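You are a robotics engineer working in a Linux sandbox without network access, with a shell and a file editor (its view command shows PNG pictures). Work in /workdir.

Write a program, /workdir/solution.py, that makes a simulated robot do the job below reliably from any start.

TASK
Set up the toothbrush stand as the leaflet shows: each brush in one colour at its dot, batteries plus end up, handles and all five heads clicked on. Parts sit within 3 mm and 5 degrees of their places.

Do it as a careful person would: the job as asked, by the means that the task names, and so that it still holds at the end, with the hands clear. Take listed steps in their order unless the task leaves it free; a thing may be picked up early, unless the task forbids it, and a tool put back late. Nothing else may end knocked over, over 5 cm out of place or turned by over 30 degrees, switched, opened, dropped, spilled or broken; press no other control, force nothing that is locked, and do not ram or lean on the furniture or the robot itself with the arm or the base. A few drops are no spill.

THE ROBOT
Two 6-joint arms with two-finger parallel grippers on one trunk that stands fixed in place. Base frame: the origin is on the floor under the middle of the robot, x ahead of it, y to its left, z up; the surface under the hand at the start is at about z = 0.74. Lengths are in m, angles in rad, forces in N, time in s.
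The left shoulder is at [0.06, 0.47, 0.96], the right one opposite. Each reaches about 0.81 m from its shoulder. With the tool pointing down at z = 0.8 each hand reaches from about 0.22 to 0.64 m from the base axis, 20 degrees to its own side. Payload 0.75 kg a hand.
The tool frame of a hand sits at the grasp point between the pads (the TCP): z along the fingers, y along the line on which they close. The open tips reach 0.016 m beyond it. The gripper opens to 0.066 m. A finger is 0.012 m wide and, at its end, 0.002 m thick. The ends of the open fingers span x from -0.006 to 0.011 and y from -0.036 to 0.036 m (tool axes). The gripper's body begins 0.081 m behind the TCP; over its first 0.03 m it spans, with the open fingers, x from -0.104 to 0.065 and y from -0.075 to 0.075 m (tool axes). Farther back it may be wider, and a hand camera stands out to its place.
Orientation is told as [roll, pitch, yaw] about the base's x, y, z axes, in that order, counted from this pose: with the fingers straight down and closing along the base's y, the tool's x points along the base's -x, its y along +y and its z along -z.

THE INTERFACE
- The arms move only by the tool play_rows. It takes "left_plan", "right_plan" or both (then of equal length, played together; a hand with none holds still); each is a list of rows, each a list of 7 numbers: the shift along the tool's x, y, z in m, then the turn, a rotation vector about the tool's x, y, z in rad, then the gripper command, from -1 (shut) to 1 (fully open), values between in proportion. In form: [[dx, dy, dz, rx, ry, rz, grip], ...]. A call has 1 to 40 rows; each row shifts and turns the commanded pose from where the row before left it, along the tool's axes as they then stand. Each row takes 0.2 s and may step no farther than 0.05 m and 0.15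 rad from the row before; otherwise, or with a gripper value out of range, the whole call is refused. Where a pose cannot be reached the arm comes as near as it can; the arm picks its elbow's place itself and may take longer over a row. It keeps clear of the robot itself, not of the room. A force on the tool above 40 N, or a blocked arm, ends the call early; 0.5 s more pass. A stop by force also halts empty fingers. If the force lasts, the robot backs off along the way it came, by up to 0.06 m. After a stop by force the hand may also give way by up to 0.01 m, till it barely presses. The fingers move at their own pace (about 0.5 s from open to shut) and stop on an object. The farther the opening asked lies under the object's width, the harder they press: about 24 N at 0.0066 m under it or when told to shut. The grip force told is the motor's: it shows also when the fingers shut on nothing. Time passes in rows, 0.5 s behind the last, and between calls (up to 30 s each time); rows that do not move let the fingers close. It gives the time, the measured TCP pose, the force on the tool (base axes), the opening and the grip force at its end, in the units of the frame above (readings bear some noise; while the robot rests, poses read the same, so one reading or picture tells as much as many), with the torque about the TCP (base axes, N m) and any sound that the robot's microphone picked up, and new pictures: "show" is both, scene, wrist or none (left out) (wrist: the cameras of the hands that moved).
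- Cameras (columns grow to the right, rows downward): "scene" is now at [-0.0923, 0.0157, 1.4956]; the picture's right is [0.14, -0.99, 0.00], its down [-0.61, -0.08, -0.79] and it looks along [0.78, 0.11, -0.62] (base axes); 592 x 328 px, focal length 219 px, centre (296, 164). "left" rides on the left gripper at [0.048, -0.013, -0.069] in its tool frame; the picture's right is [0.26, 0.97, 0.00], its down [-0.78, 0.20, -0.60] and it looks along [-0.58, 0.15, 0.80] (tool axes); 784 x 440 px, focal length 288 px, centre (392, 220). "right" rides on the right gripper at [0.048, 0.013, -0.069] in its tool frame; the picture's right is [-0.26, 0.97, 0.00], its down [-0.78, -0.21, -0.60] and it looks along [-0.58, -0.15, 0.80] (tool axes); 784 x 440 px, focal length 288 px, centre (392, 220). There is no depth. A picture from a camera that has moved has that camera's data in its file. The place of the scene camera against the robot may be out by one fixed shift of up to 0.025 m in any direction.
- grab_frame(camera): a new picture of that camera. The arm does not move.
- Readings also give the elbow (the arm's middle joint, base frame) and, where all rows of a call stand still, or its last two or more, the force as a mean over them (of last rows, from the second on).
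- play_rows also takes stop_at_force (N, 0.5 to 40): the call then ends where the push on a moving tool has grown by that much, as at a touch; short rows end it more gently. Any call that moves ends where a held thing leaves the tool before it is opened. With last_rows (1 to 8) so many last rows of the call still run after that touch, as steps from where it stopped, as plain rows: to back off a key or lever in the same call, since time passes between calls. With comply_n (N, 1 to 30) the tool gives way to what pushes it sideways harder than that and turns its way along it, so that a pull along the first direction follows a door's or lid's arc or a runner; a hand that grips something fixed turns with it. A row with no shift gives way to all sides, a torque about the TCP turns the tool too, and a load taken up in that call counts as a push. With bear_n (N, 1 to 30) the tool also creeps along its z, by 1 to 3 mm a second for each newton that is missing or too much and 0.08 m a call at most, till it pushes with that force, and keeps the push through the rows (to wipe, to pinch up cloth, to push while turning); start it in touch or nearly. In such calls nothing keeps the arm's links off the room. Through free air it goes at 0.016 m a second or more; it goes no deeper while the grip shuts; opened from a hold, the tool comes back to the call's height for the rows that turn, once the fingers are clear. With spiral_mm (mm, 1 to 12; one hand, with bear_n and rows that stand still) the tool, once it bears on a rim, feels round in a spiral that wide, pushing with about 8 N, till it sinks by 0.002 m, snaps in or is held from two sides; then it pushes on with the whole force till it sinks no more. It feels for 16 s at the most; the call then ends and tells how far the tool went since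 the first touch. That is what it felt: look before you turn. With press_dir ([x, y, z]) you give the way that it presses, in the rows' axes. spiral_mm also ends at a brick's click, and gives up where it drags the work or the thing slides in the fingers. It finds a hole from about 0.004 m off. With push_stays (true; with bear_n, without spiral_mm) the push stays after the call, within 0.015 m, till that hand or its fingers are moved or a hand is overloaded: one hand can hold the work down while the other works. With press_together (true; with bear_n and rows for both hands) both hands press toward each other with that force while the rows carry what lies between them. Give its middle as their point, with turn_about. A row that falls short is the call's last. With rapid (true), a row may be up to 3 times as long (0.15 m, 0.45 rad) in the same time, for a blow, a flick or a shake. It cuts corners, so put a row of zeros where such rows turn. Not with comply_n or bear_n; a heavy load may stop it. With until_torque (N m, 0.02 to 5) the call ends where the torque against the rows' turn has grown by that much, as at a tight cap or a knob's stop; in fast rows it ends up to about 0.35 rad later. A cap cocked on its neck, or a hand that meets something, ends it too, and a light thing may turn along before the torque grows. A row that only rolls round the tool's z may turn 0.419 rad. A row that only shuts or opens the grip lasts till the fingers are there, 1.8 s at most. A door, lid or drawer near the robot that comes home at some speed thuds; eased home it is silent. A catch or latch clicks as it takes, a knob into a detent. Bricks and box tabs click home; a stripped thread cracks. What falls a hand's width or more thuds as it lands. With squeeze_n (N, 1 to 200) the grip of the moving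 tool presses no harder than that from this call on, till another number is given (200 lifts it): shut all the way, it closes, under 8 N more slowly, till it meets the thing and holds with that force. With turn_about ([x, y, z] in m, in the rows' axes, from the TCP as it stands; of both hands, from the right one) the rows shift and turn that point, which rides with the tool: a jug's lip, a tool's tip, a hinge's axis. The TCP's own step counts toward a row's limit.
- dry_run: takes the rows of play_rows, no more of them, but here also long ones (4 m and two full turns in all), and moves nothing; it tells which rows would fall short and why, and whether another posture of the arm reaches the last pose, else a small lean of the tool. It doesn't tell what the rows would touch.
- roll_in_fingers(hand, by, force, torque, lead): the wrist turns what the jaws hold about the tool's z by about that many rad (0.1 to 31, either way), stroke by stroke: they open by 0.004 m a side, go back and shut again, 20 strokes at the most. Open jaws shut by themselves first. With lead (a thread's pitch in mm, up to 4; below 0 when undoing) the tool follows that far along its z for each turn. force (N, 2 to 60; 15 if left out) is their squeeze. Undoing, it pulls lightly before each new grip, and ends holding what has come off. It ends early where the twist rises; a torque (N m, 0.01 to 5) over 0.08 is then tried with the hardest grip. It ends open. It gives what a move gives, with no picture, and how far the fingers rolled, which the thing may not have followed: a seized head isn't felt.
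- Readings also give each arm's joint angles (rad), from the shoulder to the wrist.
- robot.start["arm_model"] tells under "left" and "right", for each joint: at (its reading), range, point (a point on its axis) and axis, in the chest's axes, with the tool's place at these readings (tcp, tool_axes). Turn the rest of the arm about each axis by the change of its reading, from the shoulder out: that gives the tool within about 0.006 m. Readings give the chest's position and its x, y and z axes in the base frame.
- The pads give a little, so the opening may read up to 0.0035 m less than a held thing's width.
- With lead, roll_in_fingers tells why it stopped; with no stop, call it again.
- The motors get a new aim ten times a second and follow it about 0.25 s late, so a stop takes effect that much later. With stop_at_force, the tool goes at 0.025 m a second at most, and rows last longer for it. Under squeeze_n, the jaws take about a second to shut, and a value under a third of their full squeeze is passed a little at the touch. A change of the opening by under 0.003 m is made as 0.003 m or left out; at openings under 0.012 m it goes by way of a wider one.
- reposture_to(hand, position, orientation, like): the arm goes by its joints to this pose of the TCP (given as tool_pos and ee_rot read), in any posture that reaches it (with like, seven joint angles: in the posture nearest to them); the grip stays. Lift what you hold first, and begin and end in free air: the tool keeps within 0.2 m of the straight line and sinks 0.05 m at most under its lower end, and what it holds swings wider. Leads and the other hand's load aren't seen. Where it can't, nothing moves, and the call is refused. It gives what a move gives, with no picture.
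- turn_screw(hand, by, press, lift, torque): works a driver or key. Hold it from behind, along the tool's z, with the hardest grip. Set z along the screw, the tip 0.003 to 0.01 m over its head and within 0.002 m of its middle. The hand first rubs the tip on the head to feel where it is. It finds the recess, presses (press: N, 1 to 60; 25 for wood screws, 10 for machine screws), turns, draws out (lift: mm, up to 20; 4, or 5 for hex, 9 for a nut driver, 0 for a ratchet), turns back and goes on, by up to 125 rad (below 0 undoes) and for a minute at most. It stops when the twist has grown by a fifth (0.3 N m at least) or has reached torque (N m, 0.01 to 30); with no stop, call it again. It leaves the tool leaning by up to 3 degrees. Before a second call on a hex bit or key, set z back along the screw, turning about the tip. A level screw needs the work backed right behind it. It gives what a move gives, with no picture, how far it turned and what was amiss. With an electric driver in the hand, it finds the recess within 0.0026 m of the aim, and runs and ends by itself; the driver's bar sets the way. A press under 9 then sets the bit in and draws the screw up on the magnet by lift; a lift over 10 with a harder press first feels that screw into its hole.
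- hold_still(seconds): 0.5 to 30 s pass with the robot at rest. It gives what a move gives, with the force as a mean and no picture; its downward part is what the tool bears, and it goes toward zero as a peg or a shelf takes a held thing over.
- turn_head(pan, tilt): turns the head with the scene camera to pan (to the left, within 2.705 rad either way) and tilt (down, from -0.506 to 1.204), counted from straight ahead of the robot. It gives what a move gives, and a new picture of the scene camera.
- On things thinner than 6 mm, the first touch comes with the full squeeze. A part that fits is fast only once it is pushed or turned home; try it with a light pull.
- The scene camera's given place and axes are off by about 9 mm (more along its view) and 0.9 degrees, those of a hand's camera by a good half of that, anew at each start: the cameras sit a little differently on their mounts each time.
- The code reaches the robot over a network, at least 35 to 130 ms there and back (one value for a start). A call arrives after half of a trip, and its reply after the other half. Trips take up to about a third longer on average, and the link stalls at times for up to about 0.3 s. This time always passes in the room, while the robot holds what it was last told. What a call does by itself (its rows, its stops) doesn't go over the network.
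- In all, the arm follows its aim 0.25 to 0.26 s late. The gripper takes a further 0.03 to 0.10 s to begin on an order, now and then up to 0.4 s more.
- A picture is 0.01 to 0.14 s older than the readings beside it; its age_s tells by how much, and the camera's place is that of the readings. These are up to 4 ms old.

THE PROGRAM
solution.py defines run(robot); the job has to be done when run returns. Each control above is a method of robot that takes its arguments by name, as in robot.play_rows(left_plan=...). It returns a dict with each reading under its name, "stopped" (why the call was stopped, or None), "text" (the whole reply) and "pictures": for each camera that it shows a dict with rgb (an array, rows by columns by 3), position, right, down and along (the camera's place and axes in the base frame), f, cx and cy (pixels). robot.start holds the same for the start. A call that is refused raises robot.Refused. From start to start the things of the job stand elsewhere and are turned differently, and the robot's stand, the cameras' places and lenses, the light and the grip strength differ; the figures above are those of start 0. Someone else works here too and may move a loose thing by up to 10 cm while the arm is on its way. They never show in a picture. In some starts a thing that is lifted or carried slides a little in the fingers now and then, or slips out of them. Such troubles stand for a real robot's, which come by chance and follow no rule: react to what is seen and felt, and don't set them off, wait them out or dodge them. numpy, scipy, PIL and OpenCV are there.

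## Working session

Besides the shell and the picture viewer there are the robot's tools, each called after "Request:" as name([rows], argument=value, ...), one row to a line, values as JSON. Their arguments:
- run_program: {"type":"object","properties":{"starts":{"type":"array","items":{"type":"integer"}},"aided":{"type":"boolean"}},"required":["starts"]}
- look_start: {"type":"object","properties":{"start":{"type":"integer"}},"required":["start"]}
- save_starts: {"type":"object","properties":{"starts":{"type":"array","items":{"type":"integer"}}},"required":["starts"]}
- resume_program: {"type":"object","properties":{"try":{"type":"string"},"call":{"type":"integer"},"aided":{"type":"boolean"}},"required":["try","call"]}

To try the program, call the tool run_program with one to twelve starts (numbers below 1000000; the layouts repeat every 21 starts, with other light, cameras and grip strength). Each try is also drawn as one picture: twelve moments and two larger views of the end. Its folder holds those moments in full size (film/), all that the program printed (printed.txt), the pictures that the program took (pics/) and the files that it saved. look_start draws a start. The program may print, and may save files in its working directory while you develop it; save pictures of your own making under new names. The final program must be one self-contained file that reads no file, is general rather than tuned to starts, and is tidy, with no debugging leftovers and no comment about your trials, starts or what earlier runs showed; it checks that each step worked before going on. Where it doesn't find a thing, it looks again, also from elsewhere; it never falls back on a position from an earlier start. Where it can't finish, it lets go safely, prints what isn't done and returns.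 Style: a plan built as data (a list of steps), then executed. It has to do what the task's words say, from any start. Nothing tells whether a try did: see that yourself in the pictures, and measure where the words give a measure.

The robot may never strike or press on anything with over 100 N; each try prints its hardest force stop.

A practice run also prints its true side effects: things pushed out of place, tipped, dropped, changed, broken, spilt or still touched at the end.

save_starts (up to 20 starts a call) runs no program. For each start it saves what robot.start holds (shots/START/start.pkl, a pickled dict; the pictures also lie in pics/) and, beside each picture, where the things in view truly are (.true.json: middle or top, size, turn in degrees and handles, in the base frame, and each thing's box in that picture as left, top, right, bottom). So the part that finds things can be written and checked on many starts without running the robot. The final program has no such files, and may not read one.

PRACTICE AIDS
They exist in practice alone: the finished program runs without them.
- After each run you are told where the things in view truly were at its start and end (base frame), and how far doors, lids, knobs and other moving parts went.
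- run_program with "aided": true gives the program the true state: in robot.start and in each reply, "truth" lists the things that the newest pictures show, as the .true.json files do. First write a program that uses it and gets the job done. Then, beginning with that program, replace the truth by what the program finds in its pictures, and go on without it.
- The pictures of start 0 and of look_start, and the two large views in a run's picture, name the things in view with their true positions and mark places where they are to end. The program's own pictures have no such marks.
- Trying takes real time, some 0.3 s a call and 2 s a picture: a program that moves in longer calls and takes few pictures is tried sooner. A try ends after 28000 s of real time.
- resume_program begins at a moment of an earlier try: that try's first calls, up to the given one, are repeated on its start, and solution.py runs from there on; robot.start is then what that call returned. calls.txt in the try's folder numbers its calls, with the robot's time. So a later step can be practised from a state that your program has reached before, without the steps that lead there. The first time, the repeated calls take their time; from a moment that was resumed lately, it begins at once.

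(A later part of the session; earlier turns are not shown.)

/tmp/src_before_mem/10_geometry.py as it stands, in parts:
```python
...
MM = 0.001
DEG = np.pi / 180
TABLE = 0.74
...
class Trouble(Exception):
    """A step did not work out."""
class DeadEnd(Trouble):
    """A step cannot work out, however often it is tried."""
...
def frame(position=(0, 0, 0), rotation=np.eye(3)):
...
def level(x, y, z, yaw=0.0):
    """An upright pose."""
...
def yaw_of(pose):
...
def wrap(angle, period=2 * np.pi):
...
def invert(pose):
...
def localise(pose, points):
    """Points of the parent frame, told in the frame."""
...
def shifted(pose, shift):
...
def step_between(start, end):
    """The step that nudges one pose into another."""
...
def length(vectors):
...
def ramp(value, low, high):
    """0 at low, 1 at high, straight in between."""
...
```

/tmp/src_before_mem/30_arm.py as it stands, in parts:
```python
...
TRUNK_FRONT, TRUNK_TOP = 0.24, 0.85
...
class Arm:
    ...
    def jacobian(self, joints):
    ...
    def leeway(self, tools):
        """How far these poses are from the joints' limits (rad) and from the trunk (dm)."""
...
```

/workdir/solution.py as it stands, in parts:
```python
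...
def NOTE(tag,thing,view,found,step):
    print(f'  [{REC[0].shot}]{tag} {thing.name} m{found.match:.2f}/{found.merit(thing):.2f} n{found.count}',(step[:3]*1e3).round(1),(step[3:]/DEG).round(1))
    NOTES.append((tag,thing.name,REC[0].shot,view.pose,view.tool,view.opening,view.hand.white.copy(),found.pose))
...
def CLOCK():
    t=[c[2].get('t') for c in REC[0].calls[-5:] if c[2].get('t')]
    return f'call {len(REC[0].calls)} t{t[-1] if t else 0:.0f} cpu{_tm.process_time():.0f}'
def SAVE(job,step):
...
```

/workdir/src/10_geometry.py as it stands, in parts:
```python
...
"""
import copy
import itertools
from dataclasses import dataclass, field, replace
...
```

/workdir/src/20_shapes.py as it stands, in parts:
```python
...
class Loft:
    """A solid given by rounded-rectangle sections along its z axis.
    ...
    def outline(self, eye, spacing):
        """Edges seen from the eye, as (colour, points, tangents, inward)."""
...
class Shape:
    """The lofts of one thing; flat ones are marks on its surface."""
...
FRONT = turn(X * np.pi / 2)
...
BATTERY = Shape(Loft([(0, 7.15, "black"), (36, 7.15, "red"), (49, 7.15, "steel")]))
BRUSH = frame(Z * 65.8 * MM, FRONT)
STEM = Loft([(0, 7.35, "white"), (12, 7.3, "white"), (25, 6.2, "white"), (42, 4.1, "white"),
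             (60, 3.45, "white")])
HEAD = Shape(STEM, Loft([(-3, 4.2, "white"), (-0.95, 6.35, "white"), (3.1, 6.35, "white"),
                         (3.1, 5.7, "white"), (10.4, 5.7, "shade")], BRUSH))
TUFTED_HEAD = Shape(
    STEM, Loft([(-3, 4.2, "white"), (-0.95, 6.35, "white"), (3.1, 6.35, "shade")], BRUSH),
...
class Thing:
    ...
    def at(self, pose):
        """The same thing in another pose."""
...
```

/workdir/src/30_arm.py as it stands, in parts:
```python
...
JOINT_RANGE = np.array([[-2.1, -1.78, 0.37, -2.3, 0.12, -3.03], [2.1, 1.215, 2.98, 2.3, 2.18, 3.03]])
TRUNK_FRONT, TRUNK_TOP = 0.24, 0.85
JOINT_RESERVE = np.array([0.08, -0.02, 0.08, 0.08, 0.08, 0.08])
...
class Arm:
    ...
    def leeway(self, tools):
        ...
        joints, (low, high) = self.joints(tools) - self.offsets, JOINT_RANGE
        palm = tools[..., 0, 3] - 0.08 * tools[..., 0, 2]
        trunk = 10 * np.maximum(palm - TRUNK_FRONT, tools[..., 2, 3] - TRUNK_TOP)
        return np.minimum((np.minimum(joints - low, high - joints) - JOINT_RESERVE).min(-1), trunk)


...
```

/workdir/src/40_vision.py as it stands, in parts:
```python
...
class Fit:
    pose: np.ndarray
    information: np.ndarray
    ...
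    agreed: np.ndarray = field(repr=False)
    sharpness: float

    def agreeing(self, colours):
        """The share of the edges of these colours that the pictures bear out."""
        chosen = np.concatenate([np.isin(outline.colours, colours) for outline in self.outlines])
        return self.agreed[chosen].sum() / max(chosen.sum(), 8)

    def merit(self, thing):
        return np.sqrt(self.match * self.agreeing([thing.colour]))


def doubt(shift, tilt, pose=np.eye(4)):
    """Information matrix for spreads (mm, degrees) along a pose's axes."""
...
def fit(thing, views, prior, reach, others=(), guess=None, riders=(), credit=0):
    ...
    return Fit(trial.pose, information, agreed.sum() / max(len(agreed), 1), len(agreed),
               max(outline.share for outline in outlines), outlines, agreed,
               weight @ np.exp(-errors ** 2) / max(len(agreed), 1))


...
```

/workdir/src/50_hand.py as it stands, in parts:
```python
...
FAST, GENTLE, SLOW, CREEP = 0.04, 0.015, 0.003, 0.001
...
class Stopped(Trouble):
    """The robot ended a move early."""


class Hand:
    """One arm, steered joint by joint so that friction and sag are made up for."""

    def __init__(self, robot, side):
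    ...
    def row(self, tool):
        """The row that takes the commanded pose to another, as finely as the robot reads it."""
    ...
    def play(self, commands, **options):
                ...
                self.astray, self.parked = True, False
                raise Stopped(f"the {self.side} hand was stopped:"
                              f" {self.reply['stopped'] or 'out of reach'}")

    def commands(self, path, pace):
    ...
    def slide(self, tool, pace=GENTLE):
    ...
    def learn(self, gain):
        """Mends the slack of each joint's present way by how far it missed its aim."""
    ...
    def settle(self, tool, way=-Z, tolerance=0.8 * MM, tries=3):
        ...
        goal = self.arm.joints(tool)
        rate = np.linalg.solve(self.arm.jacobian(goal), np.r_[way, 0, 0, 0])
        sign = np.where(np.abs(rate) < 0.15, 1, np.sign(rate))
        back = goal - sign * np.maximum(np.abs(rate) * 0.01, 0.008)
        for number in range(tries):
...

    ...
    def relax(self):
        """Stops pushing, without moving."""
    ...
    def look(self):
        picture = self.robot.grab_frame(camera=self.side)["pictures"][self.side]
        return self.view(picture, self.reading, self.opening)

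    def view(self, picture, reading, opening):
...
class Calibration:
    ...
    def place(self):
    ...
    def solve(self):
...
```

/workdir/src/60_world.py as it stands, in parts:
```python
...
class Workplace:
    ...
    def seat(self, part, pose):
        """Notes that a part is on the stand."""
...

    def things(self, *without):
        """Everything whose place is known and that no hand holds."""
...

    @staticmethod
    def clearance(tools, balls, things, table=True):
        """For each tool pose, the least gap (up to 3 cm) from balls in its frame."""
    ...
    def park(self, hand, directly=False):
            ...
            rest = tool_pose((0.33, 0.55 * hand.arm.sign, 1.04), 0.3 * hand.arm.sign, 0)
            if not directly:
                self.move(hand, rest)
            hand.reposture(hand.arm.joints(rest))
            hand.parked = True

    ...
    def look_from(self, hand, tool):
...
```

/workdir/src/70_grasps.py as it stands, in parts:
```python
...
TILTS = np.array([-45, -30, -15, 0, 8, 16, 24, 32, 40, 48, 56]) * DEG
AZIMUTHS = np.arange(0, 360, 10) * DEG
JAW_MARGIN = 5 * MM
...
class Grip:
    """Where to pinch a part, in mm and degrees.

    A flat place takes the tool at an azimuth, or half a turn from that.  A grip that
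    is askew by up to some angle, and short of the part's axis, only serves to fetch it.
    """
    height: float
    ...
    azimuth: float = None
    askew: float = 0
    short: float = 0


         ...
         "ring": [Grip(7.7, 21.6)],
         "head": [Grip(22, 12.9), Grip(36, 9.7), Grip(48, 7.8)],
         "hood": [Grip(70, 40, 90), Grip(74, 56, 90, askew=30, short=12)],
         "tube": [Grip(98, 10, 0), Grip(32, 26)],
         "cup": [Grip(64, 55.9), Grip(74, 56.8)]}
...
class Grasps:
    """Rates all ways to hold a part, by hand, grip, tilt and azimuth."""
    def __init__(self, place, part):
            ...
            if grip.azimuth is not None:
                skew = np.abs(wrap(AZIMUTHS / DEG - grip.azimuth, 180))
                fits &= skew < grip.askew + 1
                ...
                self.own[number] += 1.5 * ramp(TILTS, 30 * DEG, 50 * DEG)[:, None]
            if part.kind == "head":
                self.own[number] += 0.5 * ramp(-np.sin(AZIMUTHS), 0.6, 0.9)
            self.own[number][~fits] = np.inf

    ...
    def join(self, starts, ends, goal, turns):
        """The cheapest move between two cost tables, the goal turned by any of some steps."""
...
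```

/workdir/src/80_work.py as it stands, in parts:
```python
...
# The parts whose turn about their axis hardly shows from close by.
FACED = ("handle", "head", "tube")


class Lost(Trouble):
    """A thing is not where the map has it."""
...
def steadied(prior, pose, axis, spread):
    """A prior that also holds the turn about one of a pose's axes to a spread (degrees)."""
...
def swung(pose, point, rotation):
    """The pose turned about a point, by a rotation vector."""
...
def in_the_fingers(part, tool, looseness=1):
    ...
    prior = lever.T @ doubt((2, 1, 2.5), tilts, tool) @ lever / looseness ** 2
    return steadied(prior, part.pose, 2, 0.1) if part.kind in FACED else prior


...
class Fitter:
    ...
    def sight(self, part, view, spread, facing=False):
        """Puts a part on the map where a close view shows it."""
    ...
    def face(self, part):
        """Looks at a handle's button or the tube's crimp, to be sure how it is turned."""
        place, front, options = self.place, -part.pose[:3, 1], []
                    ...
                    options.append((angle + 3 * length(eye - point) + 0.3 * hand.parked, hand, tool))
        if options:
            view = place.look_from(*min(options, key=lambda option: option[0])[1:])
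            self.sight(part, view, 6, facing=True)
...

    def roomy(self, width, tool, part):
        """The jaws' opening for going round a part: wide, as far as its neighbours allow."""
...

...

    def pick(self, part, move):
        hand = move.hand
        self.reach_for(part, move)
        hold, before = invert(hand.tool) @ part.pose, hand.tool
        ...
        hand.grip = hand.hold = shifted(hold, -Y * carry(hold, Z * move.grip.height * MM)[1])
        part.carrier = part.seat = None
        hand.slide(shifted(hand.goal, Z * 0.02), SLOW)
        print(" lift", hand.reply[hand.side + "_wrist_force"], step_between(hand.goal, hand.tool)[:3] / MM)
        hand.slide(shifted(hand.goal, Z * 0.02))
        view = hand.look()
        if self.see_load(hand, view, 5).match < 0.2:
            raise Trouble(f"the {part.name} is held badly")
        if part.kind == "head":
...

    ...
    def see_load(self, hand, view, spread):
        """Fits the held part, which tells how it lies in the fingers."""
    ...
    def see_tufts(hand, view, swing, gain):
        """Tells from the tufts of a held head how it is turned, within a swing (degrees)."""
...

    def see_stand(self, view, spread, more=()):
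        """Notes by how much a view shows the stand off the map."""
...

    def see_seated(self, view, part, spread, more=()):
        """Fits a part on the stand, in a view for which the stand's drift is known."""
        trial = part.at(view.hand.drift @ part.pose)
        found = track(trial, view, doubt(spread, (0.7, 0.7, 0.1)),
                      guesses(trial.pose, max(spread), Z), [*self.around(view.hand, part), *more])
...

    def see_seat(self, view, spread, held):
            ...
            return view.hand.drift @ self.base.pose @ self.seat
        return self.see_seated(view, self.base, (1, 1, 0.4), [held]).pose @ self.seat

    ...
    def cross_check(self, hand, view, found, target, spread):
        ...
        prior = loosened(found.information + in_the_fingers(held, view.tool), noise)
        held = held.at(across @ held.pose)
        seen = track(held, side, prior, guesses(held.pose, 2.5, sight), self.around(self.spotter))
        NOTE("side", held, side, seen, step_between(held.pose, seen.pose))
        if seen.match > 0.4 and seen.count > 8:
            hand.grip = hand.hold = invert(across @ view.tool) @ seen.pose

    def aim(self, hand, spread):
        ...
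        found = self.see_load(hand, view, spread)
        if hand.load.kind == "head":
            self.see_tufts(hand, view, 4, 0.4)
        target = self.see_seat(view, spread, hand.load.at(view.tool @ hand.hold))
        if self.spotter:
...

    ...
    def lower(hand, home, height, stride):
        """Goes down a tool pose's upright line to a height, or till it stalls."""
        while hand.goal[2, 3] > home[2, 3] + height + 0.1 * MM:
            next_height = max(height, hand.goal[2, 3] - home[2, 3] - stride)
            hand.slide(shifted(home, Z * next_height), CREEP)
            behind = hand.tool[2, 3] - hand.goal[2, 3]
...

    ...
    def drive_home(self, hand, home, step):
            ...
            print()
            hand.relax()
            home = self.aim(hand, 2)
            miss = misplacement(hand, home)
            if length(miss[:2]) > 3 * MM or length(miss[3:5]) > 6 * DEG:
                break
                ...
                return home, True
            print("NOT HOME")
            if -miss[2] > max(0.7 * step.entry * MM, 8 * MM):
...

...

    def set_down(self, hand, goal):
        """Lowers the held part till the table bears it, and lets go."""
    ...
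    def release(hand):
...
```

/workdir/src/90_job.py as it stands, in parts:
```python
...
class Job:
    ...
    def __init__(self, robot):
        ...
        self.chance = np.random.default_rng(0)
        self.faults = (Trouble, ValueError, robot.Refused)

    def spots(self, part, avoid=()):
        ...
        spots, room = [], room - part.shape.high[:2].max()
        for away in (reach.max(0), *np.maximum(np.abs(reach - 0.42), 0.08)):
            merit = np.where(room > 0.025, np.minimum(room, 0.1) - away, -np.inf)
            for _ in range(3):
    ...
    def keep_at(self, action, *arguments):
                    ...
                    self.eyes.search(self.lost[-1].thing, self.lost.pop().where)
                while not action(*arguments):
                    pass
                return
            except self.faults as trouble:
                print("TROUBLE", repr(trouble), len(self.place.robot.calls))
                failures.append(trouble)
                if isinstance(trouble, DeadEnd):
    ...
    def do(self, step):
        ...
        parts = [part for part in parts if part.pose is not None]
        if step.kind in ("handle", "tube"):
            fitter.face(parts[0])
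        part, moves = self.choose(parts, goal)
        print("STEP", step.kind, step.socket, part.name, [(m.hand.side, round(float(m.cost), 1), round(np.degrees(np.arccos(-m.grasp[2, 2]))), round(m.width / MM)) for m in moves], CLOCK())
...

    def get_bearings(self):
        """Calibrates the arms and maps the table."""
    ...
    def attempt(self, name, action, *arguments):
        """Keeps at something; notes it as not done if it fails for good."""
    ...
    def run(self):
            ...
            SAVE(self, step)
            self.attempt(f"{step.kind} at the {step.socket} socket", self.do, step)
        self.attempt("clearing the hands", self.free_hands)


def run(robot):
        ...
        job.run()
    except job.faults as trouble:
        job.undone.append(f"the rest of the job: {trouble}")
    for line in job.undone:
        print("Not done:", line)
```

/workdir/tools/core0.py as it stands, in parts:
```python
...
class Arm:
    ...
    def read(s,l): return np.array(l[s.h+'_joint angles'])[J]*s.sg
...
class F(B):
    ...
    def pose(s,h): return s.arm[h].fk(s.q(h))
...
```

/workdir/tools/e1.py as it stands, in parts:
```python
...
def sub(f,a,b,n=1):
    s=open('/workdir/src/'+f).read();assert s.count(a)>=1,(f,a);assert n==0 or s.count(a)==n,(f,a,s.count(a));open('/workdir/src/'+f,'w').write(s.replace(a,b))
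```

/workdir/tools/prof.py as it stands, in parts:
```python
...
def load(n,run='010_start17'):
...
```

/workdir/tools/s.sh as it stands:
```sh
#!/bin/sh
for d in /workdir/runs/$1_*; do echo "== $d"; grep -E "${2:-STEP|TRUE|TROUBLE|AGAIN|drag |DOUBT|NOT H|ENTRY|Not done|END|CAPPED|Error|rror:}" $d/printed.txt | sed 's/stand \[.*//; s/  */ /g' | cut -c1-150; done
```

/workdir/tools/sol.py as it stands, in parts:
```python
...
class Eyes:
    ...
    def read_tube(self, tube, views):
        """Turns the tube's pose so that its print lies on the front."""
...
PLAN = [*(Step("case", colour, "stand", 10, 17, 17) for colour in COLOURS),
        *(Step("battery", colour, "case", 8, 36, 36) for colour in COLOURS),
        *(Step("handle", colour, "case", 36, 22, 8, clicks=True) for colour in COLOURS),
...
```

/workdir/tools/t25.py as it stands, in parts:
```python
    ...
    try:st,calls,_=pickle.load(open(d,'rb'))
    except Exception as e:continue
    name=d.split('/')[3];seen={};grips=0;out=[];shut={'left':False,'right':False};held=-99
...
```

```bash
cd /workdir; cat > /tmp/e.py <<'E'
exec(open('/workdir/tools/e1.py').read())
import re
def cut(f,a,b):
    s=open('/workdir/src/'+f).read();i=s.index(a);j=s.index(b,i);open('/workdir/src/'+f,'w').write(s[:i]+s[j:])
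# trunk
sub('30_arm.py','TRUNK_FRONT, TRUNK_TOP = 0.24, 0.85','TRUNK_FRONT, TRUNK_TOP = 0.24, 0.95')
sub('30_arm.py','''        palm = tools[..., 0, 3] - 0.08 * tools[..., 0, 2]
        trunk = 10 * np.maximum(palm - TRUNK_FRONT, tools[..., 2, 3] - TRUNK_TOP)
''','''        palm = tools[..., :3, 3] - 0.08 * tools[..., :3, 2]
        trunk = 10 * np.maximum(palm[..., 0] - TRUNK_FRONT, palm[..., 2] - TRUNK_TOP)
''')
sub('10_geometry.py','import copy\n','import contextlib\nimport copy\n')
sub('50_hand.py','''    """The robot ended a move early."""
''','''    """The robot ended a move early."""


class OutOfReach(Stopped):
    """The robot fell short of a row."""
''')
sub('50_hand.py','''                raise Stopped(f"the {self.side} hand was stopped:"
                              f" {self.reply['stopped'] or 'out of reach'}")
''','''                if self.reply["stopped"]:
                    raise Stopped(f"the {self.side} hand was stopped: {self.reply['stopped']}")
                raise OutOfReach(f"the {self.side} hand was sent out of its reach")
''')
sub('50_hand.py','''        rate = np.linalg.solve(self.arm.jacobian(goal), np.r_[way, 0, 0, 0])
''','''        if self.arm.leeway(tool) < -0.15:
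            raise Trouble(f"the {self.side} hand cannot get to where it is needed")
        rate = np.linalg.lstsq(self.arm.jacobian(goal), np.r_[way, 0, 0, 0], rcond=0.003)[0]
''')
sub('50_hand.py','np.maximum(np.abs(rate) * 0.01, 0.008)','np.clip(np.abs(rate) * 0.01, 0.008, 0.12)')
sub('60_world.py','''            if not directly:
                self.move(hand, rest)
''','''            for _ in range(0 if directly else 3):
                with contextlib.suppress(OutOfReach):
                    self.move(hand, rest)
                    break
''')
sub('90_job.py','''                hand.relax()
                hand.slide(shifted(hand.goal, Z * 0.04 if hand.load else -0.04 * hand.goal[:3, 2]),
                           0.006)
''','''                with contextlib.suppress(OutOfReach):
                    hand.relax()
                with contextlib.suppress(OutOfReach):
                    way = Z if hand.load else -hand.goal[:3, 2]
                    hand.slide(shifted(hand.goal, 0.04 * way), 0.006)
''')
sub('80_work.py','''        while hand.goal[2, 3] > home[2, 3] + height + 0.1 * MM:
            next_height = max(height, hand.goal[2, 3] - home[2, 3] - stride)
''','''        next_height = hand.goal[2, 3] - home[2, 3]
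        while next_height > height + 0.1 * MM:
            next_height = max(height, next_height - stride)
''')
# merit
sub('40_vision.py','''    def agreeing(self, colours):
        """The share of the edges of these colours that the pictures bear out."""
        chosen = np.concatenate([np.isin(outline.colours, colours) for outline in self.outlines])
        return self.agreed[chosen].sum() / max(chosen.sum(), 8)

    def merit(self, thing):
        return np.sqrt(self.match * self.agreeing([thing.colour]))
''','''    def agreeing(self, colours, unseen=0):
        """The share of the edges of these colours that the pictures bear out."""
        chosen = np.concatenate([np.isin(outline.colours, colours) for outline in self.outlines])
        return (self.agreed[chosen].sum() + unseen * max(8 - chosen.sum(), 0)) / max(chosen.sum(), 8)

    def merit(self, thing):
        return np.sqrt(self.match * self.agreeing([thing.colour], 0.6 * self.match))
''')
# spots
sub('90_job.py','''        for away in (reach.max(0), *np.maximum(np.abs(reach - 0.42), 0.08)):
''','''        halfway = np.maximum(length(points - part.middle), 0.13) + 0.3 * reach.min(0)
        for away in (reach.max(0), *np.maximum(np.abs(reach - 0.42), 0.08), halfway):
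''')
# flats
sub('70_grasps.py','np.arange(0, 360, 10) * DEG','np.arange(0, 360, 11.25) * DEG')
sub('70_grasps.py','''    A flat place takes the tool at an azimuth, or half a turn from that.  A grip that
    is askew by up to some angle, and short of the part's axis, only serves to fetch it.
''','''    Flats take the tool at an azimuth, which repeats with a period.  A grip that is
    askew by up to some angle, and short of the part's axis, only serves to fetch it.
''')
sub('70_grasps.py','''    askew: float = 0
''','''    period: float = 180
    askew: float = 0
''')
sub('70_grasps.py','Grip(22, 12.9)','Grip(22, 13, 22.5, 45)')
sub('70_grasps.py','Grip(32, 26)','Grip(32, 26, 22.5, 45)')
sub('70_grasps.py','askew=30','askew=34')
sub('70_grasps.py','grip.azimuth, 180))','grip.azimuth, grip.period))')
sub('70_grasps.py','''            if part.kind == "head":
                self.own[number] += 0.5 * ramp(-np.sin(AZIMUTHS), 0.6, 0.9)
''','')
cut('20_shapes.py','TUFTED_HEAD','HOOD = ')
sub('20_shapes.py','''BRUSH = frame(Z * 65.8 * MM, FRONT)
STEM = Loft([(0, 7.35, "white"), (12, 7.3, "white"), (25, 6.2, "white"), (42, 4.1, "white"),
             (60, 3.45, "white")])
HEAD = Shape(STEM, Loft([(-3, 4.2, "white"), (-0.95, 6.35, "white"), (3.1, 6.35, "white"),
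                         (3.1, 5.7, "white"), (10.4, 5.7, "shade")], BRUSH))
''','''HEAD = Shape(Loft([(0, 7.35, "white"), (12, 7.3, "white"), (25, 6.2, "white"), (42, 4.1, "white"),
                   (60, 3.45, "white")]),
             Loft([(-3, 4.2, "white"), (-0.95, 6.35, "white"), (3.1, 6.35, "white"),
                   (3.1, 5.7, "white"), (10.4, 5.7, "shade")], frame(Z * 65.8 * MM, FRONT)))
''')
cut('80_work.py','    @staticmethod\n    def see_tufts','    def see_stand')
sub('80_work.py','''        if part.kind == "head":
            self.see_tufts(hand, view, 16, 0.8)
''','')
sub('80_work.py','''        if hand.load.kind == "head":
            self.see_tufts(hand, view, 4, 0.4)
''','')
sub('80_work.py','''        view = hand.look()
        if self.see_load(hand, view, 5).match < 0.2:''','''        if self.see_load(hand, hand.look(), 5).match < 0.2:''')
sub('40_vision.py','''    sharpness: float
''','')
sub('40_vision.py','''outlines, agreed,
               weight @ np.exp(-errors ** 2) / max(len(agreed), 1))''','''outlines, agreed)''')
# cross check keeps the turn
sub('80_work.py','''        held = held.at(across @ held.pose)
        seen =''','''        held = held.at(across @ held.pose)
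        if held.kind in FACED:
            prior = steadied(prior, held.pose, 2, 0.02)
        seen =''')
sub('80_work.py','steadied(prior, part.pose, 2, 0.1) if part.kind in FACED','steadied(prior, part.pose, 2, 0.03) if part.kind in FACED')
# facing
cut('80_work.py','        if options:\n            view = place.look_from(*min','    def roomy')
sub('80_work.py','''    def roomy''','''        return place.look_from(*min(options, key=lambda one: one[0])[1:]) if options else None

    def orient(self, part):
        """Makes sure of how a loose handle or the tube is turned."""
        if view := self.face(part):
            self.sight(part, view, 6, facing=True)
            if part.kind == "tube":
                self.eyes.read_tube(part, [view])
                print(" inks", part.inks)

    def skew(self, part):
        """By how much a handle or the tube is turned in its seat."""
        if not (view := self.face(part)):
            return 0
        self.see_stand(view, 4)
        found = self.see_seated(view, part, (1.5, 1.5, 1), 8)
        skew = yaw_of(invert(view.hand.drift @ part.pose) @ found.pose)
        print(" SKEW", part.name, round(skew / DEG, 1), round(found.match, 2))
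        return skew if found.match > 0.5 else 0

    def roomy''')
sub('80_work.py','''        """Looks at a handle's button or the tube's crimp, to be sure how it is turned."""''','''        """A view of a handle's button or the tube's crimp, if a hand can get one."""''')
sub('80_work.py','''    def see_seated(self, view, part, spread, more=()):''','''    def see_seated(self, view, part, spread, twist=0.1, more=()):''')
sub('80_work.py','doubt(spread, (0.7, 0.7, 0.1))','doubt(spread, (0.7, 0.7, twist))')
sub('80_work.py','(1, 1, 0.4), [held])','(1, 1, 0.4), more=[held])')
sub('80_work.py','''    def pick(self, part, move):
        hand = move.hand
''','''    def pinch(self, part, move):
        hand = move.hand
''')
sub('80_work.py','''        part.carrier = part.seat = None
        hand.slide(shifted(hand.goal, Z * 0.02), SLOW)
''','''        part.carrier = part.seat = None

    def pick(self, part, move):
        hand = move.hand
        self.pinch(part, move)
        hand.slide(shifted(hand.goal, Z * 0.02), SLOW)
''')
sub('80_work.py','''    def set_down(self''','''    def twist(self, part, move):
        """Turns a part in its seat to the move's goal."""
        hand, part.carrier = move.hand, None
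        try:
            self.pinch(part, move)
            turned = swung(hand.tool, part.pose[:3, 3], step_between(part.pose, move.goal)[5] * Z)
            hand.slide(turned, CREEP)
            hand.learn(1)
            hand.slide(turned, CREEP)
        finally:
            if hand.load:
                self.release(hand)
            self.place.seat(part, move.goal)

    def set_down(self''')
sub('90_job.py','''        if step.kind in ("handle", "tube"):
            fitter.face(parts[0])
''','''        if step.kind in TURNED and not parts[0].carrier:
            fitter.orient(parts[0])
''')
sub('90_job.py','''    def get_bearings''','''    def straighten(self, step):
        """Turns a step's part in its seat if it is askew; true once it faces the front."""
        part = self.tops[step.kind, step.socket]
        skew = self.fitter.skew(part)
        if abs(skew) < 3 * DEG:
            return True
        goal, grasps = part.pose, Grasps(self.place, part)
        costs = grasps.costs(goal, self.place.things(part), exact=True)
        move = grasps.join(costs, costs, goal, [0])
        if move.cost == np.inf:
            raise DeadEnd("it cannot be gripped again")
        print("TWIST")
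        part.pose = goal @ level(0, 0, 0, skew)
        self.fitter.twist(part, move)
        return False

    def get_bearings''')
sub('90_job.py','''self.do, step)
''','''self.do, step)
            if step.kind in TURNED and (step.kind, step.socket) in self.tops:
                self.attempt(f"turning the {step.kind} to the front", self.straighten, step)
''')
sub('80_work.py','''FACED = ("handle", "head", "tube")
''','''FACED = ("handle", "head", "tube")
# Those of them whose turn is checked from in front.
TURNED = ("handle", "tube")
''')
sub('90_job.py','''                while not action(*arguments):
                    pass
                return
            except self.faults as trouble:
                print("TROUBLE", repr(trouble), len(self.place.robot.calls))
''','''                if any(action(*arguments) for _ in range(10)):
                    return
                raise DeadEnd("it came to no end")
            except Exception as trouble:
                TROUBLE(trouble)
''')
sub('90_job.py','''        self.faults = (Trouble, ValueError, robot.Refused)
''','')
sub('90_job.py','except self.faults as','except Exception as')
sub('90_job.py','except job.faults as','except Exception as')
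E
python /tmp/e.py
cat > tools/x_log.py <<'E'
import pickle as _pk, time as _tm, builtins as _b, traceback as _tb
_LOG=open('trace.txt','w');SUM=[]
def print(*a,**k):
    _b.print(*a,**k,file=_LOG,flush=True);w=str(a[0]).strip() if a else ''
    if w in('AGAIN','DOUBT','NOT HOME','TWIST'):SUM.append(w[0].lower())
    if w in('Not done:','END','CAPPED'):_b.print(*a)
def TROUBLE(t):
    print('TROUBLE',repr(t),len(REC[0].calls));SUM.append(f'<{str(t)[4:44]}>')
    if not isinstance(t,Trouble):print(_tb.format_exc())
class Recorder:
    def __init__(s,robot):
        s._r=robot;s.start=robot.start;s.Refused=robot.Refused;s.calls=[];REC.append(s);s.shot=None
    def __getattr__(s,name):
        def call(**k):
            if len(s.calls)>CAP:raise KeyboardInterrupt
            r=getattr(s._r,name)(**k);q=dict(r,pictures={c:{a:b for a,b in p.items() if a!='rgb'} for c,p in (r.get('pictures') or {}).items()});s.calls.append((name,k,q));s.shot=len(s.calls)-1;return r
        return call
    def save(s,extra=None): _pk.dump((s.start,s.calls,(extra,NOTES)),open('log.pkl','wb'))

NOTES=[];CAP=2200
def NOTE(tag,thing,view,found,step):
    print(f'  [{REC[0].shot}]{tag} {thing.name} m{found.match:.2f}/{found.merit(thing):.2f} n{found.count}',(step[:3]*1e3).round(1),(step[3:]/DEG).round(1))
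    NOTES.append((tag,thing.name,REC[0].shot,view.pose,view.tool,view.opening,view.hand.white.copy(),found.pose))
REC=[]
def told(r,name):
    return [(t['centre'],t['yaw'],t['tilt']) for t in r.get('truth') or [] if name(t['name'])]
def TRUTH(hand,part,stand):
    T=REC[0].calls[REC[0].shot][2].get('truth') or []
    st=[t for t in T if 'stand' in t['name']]
    if not st:return
    S=level(*st[0]['centre'][:2],TABLE,st[0]['yaw']*DEG);want=localise(stand.pose,part.middle)
    c=[t for t in T if part.kind in t['name'] and 'board' not in t['name'] and (part.kind!='battery' or t['name']=='battery')]
    if not c:return
    t=min(c,key=lambda t:length(localise(S,np.array(t['centre']))-want))
    print('TRUE',t['name'],((localise(S,np.array(t['centre']))-want)*1e3).round(1),'yaw',wrap(t['yaw']-st[0]['yaw'],360),'tilt',t['tilt'],'stand',st[0]['centre'][:2],st[0]['yaw'])
def CLOCK():
    t=[c[2].get('t') for c in REC[0].calls[-5:] if c[2].get('t')]
    return f'call {len(REC[0].calls)} t{t[-1] if t else 0:.0f} cpu{_tm.process_time():.0f}'
def SAVE(job,step):
    print('MARK',PLAN.index(step),len(REC[0].calls));SUM.append(f' {PLAN.index(step)}')
_Job=Job
class Job(_Job):
    def run(s):
        try:super().run()
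        finally:s.place.robot.save([(t.name,t.pose) for t in s.place.things()])
_run=run
def run(robot):
    np.set_printoptions(precision=2,suppress=True,linewidth=190)
    try:_run(Recorder(robot))
    except KeyboardInterrupt:print('CAPPED')
    import re
    print('END',CLOCK(),re.sub(r' \d+(?= |$)','',''.join(SUM)))
E
sed -i 's#\$d/printed.txt#$(ls $d/trace.txt $d/printed.txt 2>/dev/null | tail -1)#' tools/s.sh
python build.py tools/x_log.py; cd tools; cat t25.py; python t25.py 028 | cut -c1-200; (python t18.py 0 1 2 3 4 5 6 7 8 9 > /tmp/f1.txt 2>&1 &  python t18.py 10 11 12 13 14 15 16 17 18 19 > /tmp/f2.txt 2>&1; wait); cat /tmp/f1.txt /tmp/f2.txt | cut -c1-420
```

```text
2689 lines
from dbg import *
import sys,re
for d in sorted(glob.glob('/workdir/runs/'+sys.argv[1]+'*/log.pkl')):
    try:st,calls,_=pickle.load(open(d,'rb'))
    except Exception as e:continue
    name=d.split('/')[3];seen={};grips=0;out=[];shut={'left':False,'right':False};held=-99
    for i,(n,k,x,*_) in enumerate(calls):
        for s in shut:
            if s+'_plan' in k:
                now=k[s+'_plan'][-1][6]<-.99;grips+=now and not shut[s];shut[s]=now
        if x.get('stopped') or (x.get('heard') and 'snap' not in x['heard']):
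            s='left' if 'left_plan' in k else 'right';out.append(f"  {i} {s} {np.round(x[s+'_tool_pos'],3)} {x.get('heard')} {(x['stopped'] or '')[11:110]}")
        if n=='grab_frame':
          for t in x.get('truth') or []:
            if t['name'] in('battery','brush head'):continue
            c=np.array(t['centre']);o=seen.get(t['name'])
            if o is not None and length(c-o[1])>.012 and abs(c[2]-o[1][2])<.004 and c[2]<.81:out.append(f"  moved {t['name']} {o[0]}->{i} {(c-o[1])*1e3} yaw {t['yaw']-o[2]}")
            seen[t['name']]=(i,c,t['yaw'])
    print(name,len(calls),'grips',grips);print('\n'.join(out[:14]))
028_start1 2201 grips 25
  moved toothbrush stand 100->113 [-59. -73.   0.] yaw -333.0
  moved blue battery case 137->141 [ 122. -288.    0.] yaw -155.0
  moved pink battery case 191->195 [  52. -202.   -1.] yaw 194.0
028_start10 649 grips 9
  moved toothbrush stand 102->116 [-65. -43.   0.] yaw 21.0
  moved toothbrush stand 130->143 [-115.  -27.    0.] yaw 16.0
028_start18 1179 grips 22
  moved toothbrush stand 101->114 [-82. -21.   0.] yaw -11.0
  moved blue battery case 136->140 [-222. -505.    3.] yaw 23.0
  moved pink battery case 208->211 [-213. -419.   -1.] yaw 48.0
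028_start26 1561 grips 25
  moved toothbrush stand 99->112 [-133.   11.    0.] yaw 4.0
  moved toothbrush stand 128->141 [-44. -47.   0.] yaw 16.0
  moved green battery case 271->274 [ -56. -192.    0.] yaw -166.0
028_start3 1266 grips 23
  moved toothbrush stand 101->114 [-111.   62.    0.] yaw 5.0
028_start30 1082 grips 23
  moved toothbrush stand 135->149 [ -25. -110.    0.] yaw -4.0
  moved toothbrush stand 163->175 [-47. -86.   0.] yaw 13.0
  moved blue battery case 197->200 [-219. -541.    2.] yaw 241.0
  moved pink battery case 236->239 [-235. -374.    3.] yaw -90.0
  moved green battery case 278->282 [ -24. -446.   -3.] yaw -129.0
028_start35 1324 grips 22
  moved toothbrush stand 101->114 [-86.   0.   0.] yaw -31.0
  moved toothbrush stand 128->142 [-21. -44.   0.] yaw 0.0
  moved blue battery case 167->171 [  41. -146.    1.] yaw 222.0
  moved green battery case 245->250 [  -1. -329.   -3.] yaw -130.0
028_start7 1321 grips 24
  114 left [ 0.28 -0.01  0.79] None row 34 (left hand): the held thing left the tool; the commanded pose is now the measured one
  moved toothbrush stand 108->124 [-87. -43.   0.] yaw -345.0
  148 left [ 0.25 -0.03  0.79] None row 21 (left hand): the held thing left the tool; the commanded pose is now the measured one
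  moved toothbrush stand 140->158 [-41. -29.   0.] yaw 12.0
  moved toothbrush stand 174->189 [-55. -16.   0.] yaw 1.0
0 yaw -89 drag2 to [  0.52  -0.09 -91.61] swept [] 13s 
     case/green:L48@-58w26=3.0 handle/green:L24@90w24=0.4+R16@32w24=0.0 tube/tube:R16@-68w26=1.1+L24@-92w10=0.1 18s
1 yaw 166 drag2 to [  0.37   0.03 208.03] swept [] 14s 
     case/green:L-15@152w26=2.8 hood/hood:R24@79w56=2.1+R40@118w40=1.1 tube/tube:R0@180w10=1.1+L0@-152w10=1.0 20s
2 yaw -91 drag3 to [   0.36    0.03 -146.03] swept ['tube'] 19s aside tube L24@180w10=0.1 
     case:unknown 26s
3 yaw -147 drag1 to [   0.36   -0.05 -141.51] swept [] 18s aside pink handle L16@158w24=0.0 
     case/pink:L56@-74w26=3.6 battery/green:L48@-7w14=2.5 tube/tube:R16@180w10=0.0+L32@-74w26=0.8 24s
4 yaw -174 drag2 to [   0.38    0.12 -205.49] swept [] 20s 
     head/hood:R24@65w10=2.7 head/hood:R16@158w13=0.0+L24@-115w10=1.2 cup/cup:R40@101w56=2.4+L16@177w56=0.0 28s
5 yaw -176 drag2 to [   0.37   -0.05 -152.49] swept [] 11s 
     tube/tube:R16@180w10=0.0+L32@-85w26=0.8 17s
6 yaw 168 drag1 to [  0.39  -0.05 166.69] swept [] 19s 
     tube/tube:R16@180w10=0.2+R32@99w26=1.0 25s
7 yaw 179 drag2 to [  0.38   0.01 208.34] swept [] 17s 
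     hood/hood:R40@112w56=3.2+R40@118w40=1.1 tube/tube:R32@112w26=0.9+L24@-84w26=1.8 23s
8 yaw -3 drag1 to [ 0.41  0.04 -1.79] swept [] 16s 
     head/hood:R16@158w13=0.0+L24@-114w13=0.2 tube/tube:R32@180w10=0.2+R0@-2w10=0.7 23s
9 yaw -146 drag2 to [   0.37    0.03 -151.45] swept [] 19s 
     tube/tube:R8@-0w10=0.7+L0@-151w10=0.6 cup/cup:R56@107w57=6.0 25s
10 yaw 132 drag2 to [  0.37  -0.07 146.04] swept [] 18s 
     hood/hood:R32@56w40=2.8 24s
11 yaw -128 drag0 to [   0.41   -0.01 -128.  ] swept [] 2s 
     battery/green:L32@-15w14=2.6 tube/tube:R24@68w26=1.8+L0@-128w10=0.3 cup/cup:L48@-27w56=4.5 9s
12 yaw 176 drag1 to [  0.4  -0.1 173.1] swept [] 17s 
     case/blue:L48@-52w26=2.6 tube/tube:R40@-0w10=1.1+R32@106w26=1.5 cup/cup:R56@90w57=6.1+R16@139w56=0.0 23s
13 yaw -4 drag1 to [ 0.4   0.04 16.52] swept [] 19s 
     head/hood:R24@90w10=1.1+L16@-96w13=0.1 27s
14 yaw -93 drag1 to [   0.43   -0.03 -116.88] swept ['hood'] 19s aside hood R16@-90w40=0.0 
     24s
15 yaw 119 drag1 to [  0.43   0.04 125.31] swept [] 23s 
     head/hood:R16@158w13=0.0+L24@-145w10=1.2 tube/tube:R24@112w26=0.8+R24@58w26=1.8 30s
16 yaw 180 drag2 to [  0.4   -0.03 209.08] swept [] 14s 
     hood/hood:R40@112w56=3.3+R32@-61w40=1.1 tube/tube:R16@180w10=0.0+L32@-83w26=0.8 20s
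17 yaw 15 drag1 to [ 0.4   0.04 15.  ] swept [] 18s 
     head/hood:R16@158w13=0.0+L24@-75w10=0.9 hood/hood:R48@68w56=4.5+L48@-75w40=0.9 cup/cup:R16@124w56=0.0+L24@-8w56=0.3 27s
18 yaw 38 drag1 to [ 0.37 -0.08 40.5 ] swept [] 18s 
     24s
19 yaw -89 drag1 to [  0.43  -0.02 -96.08] swept [] 17s 
     21s
```

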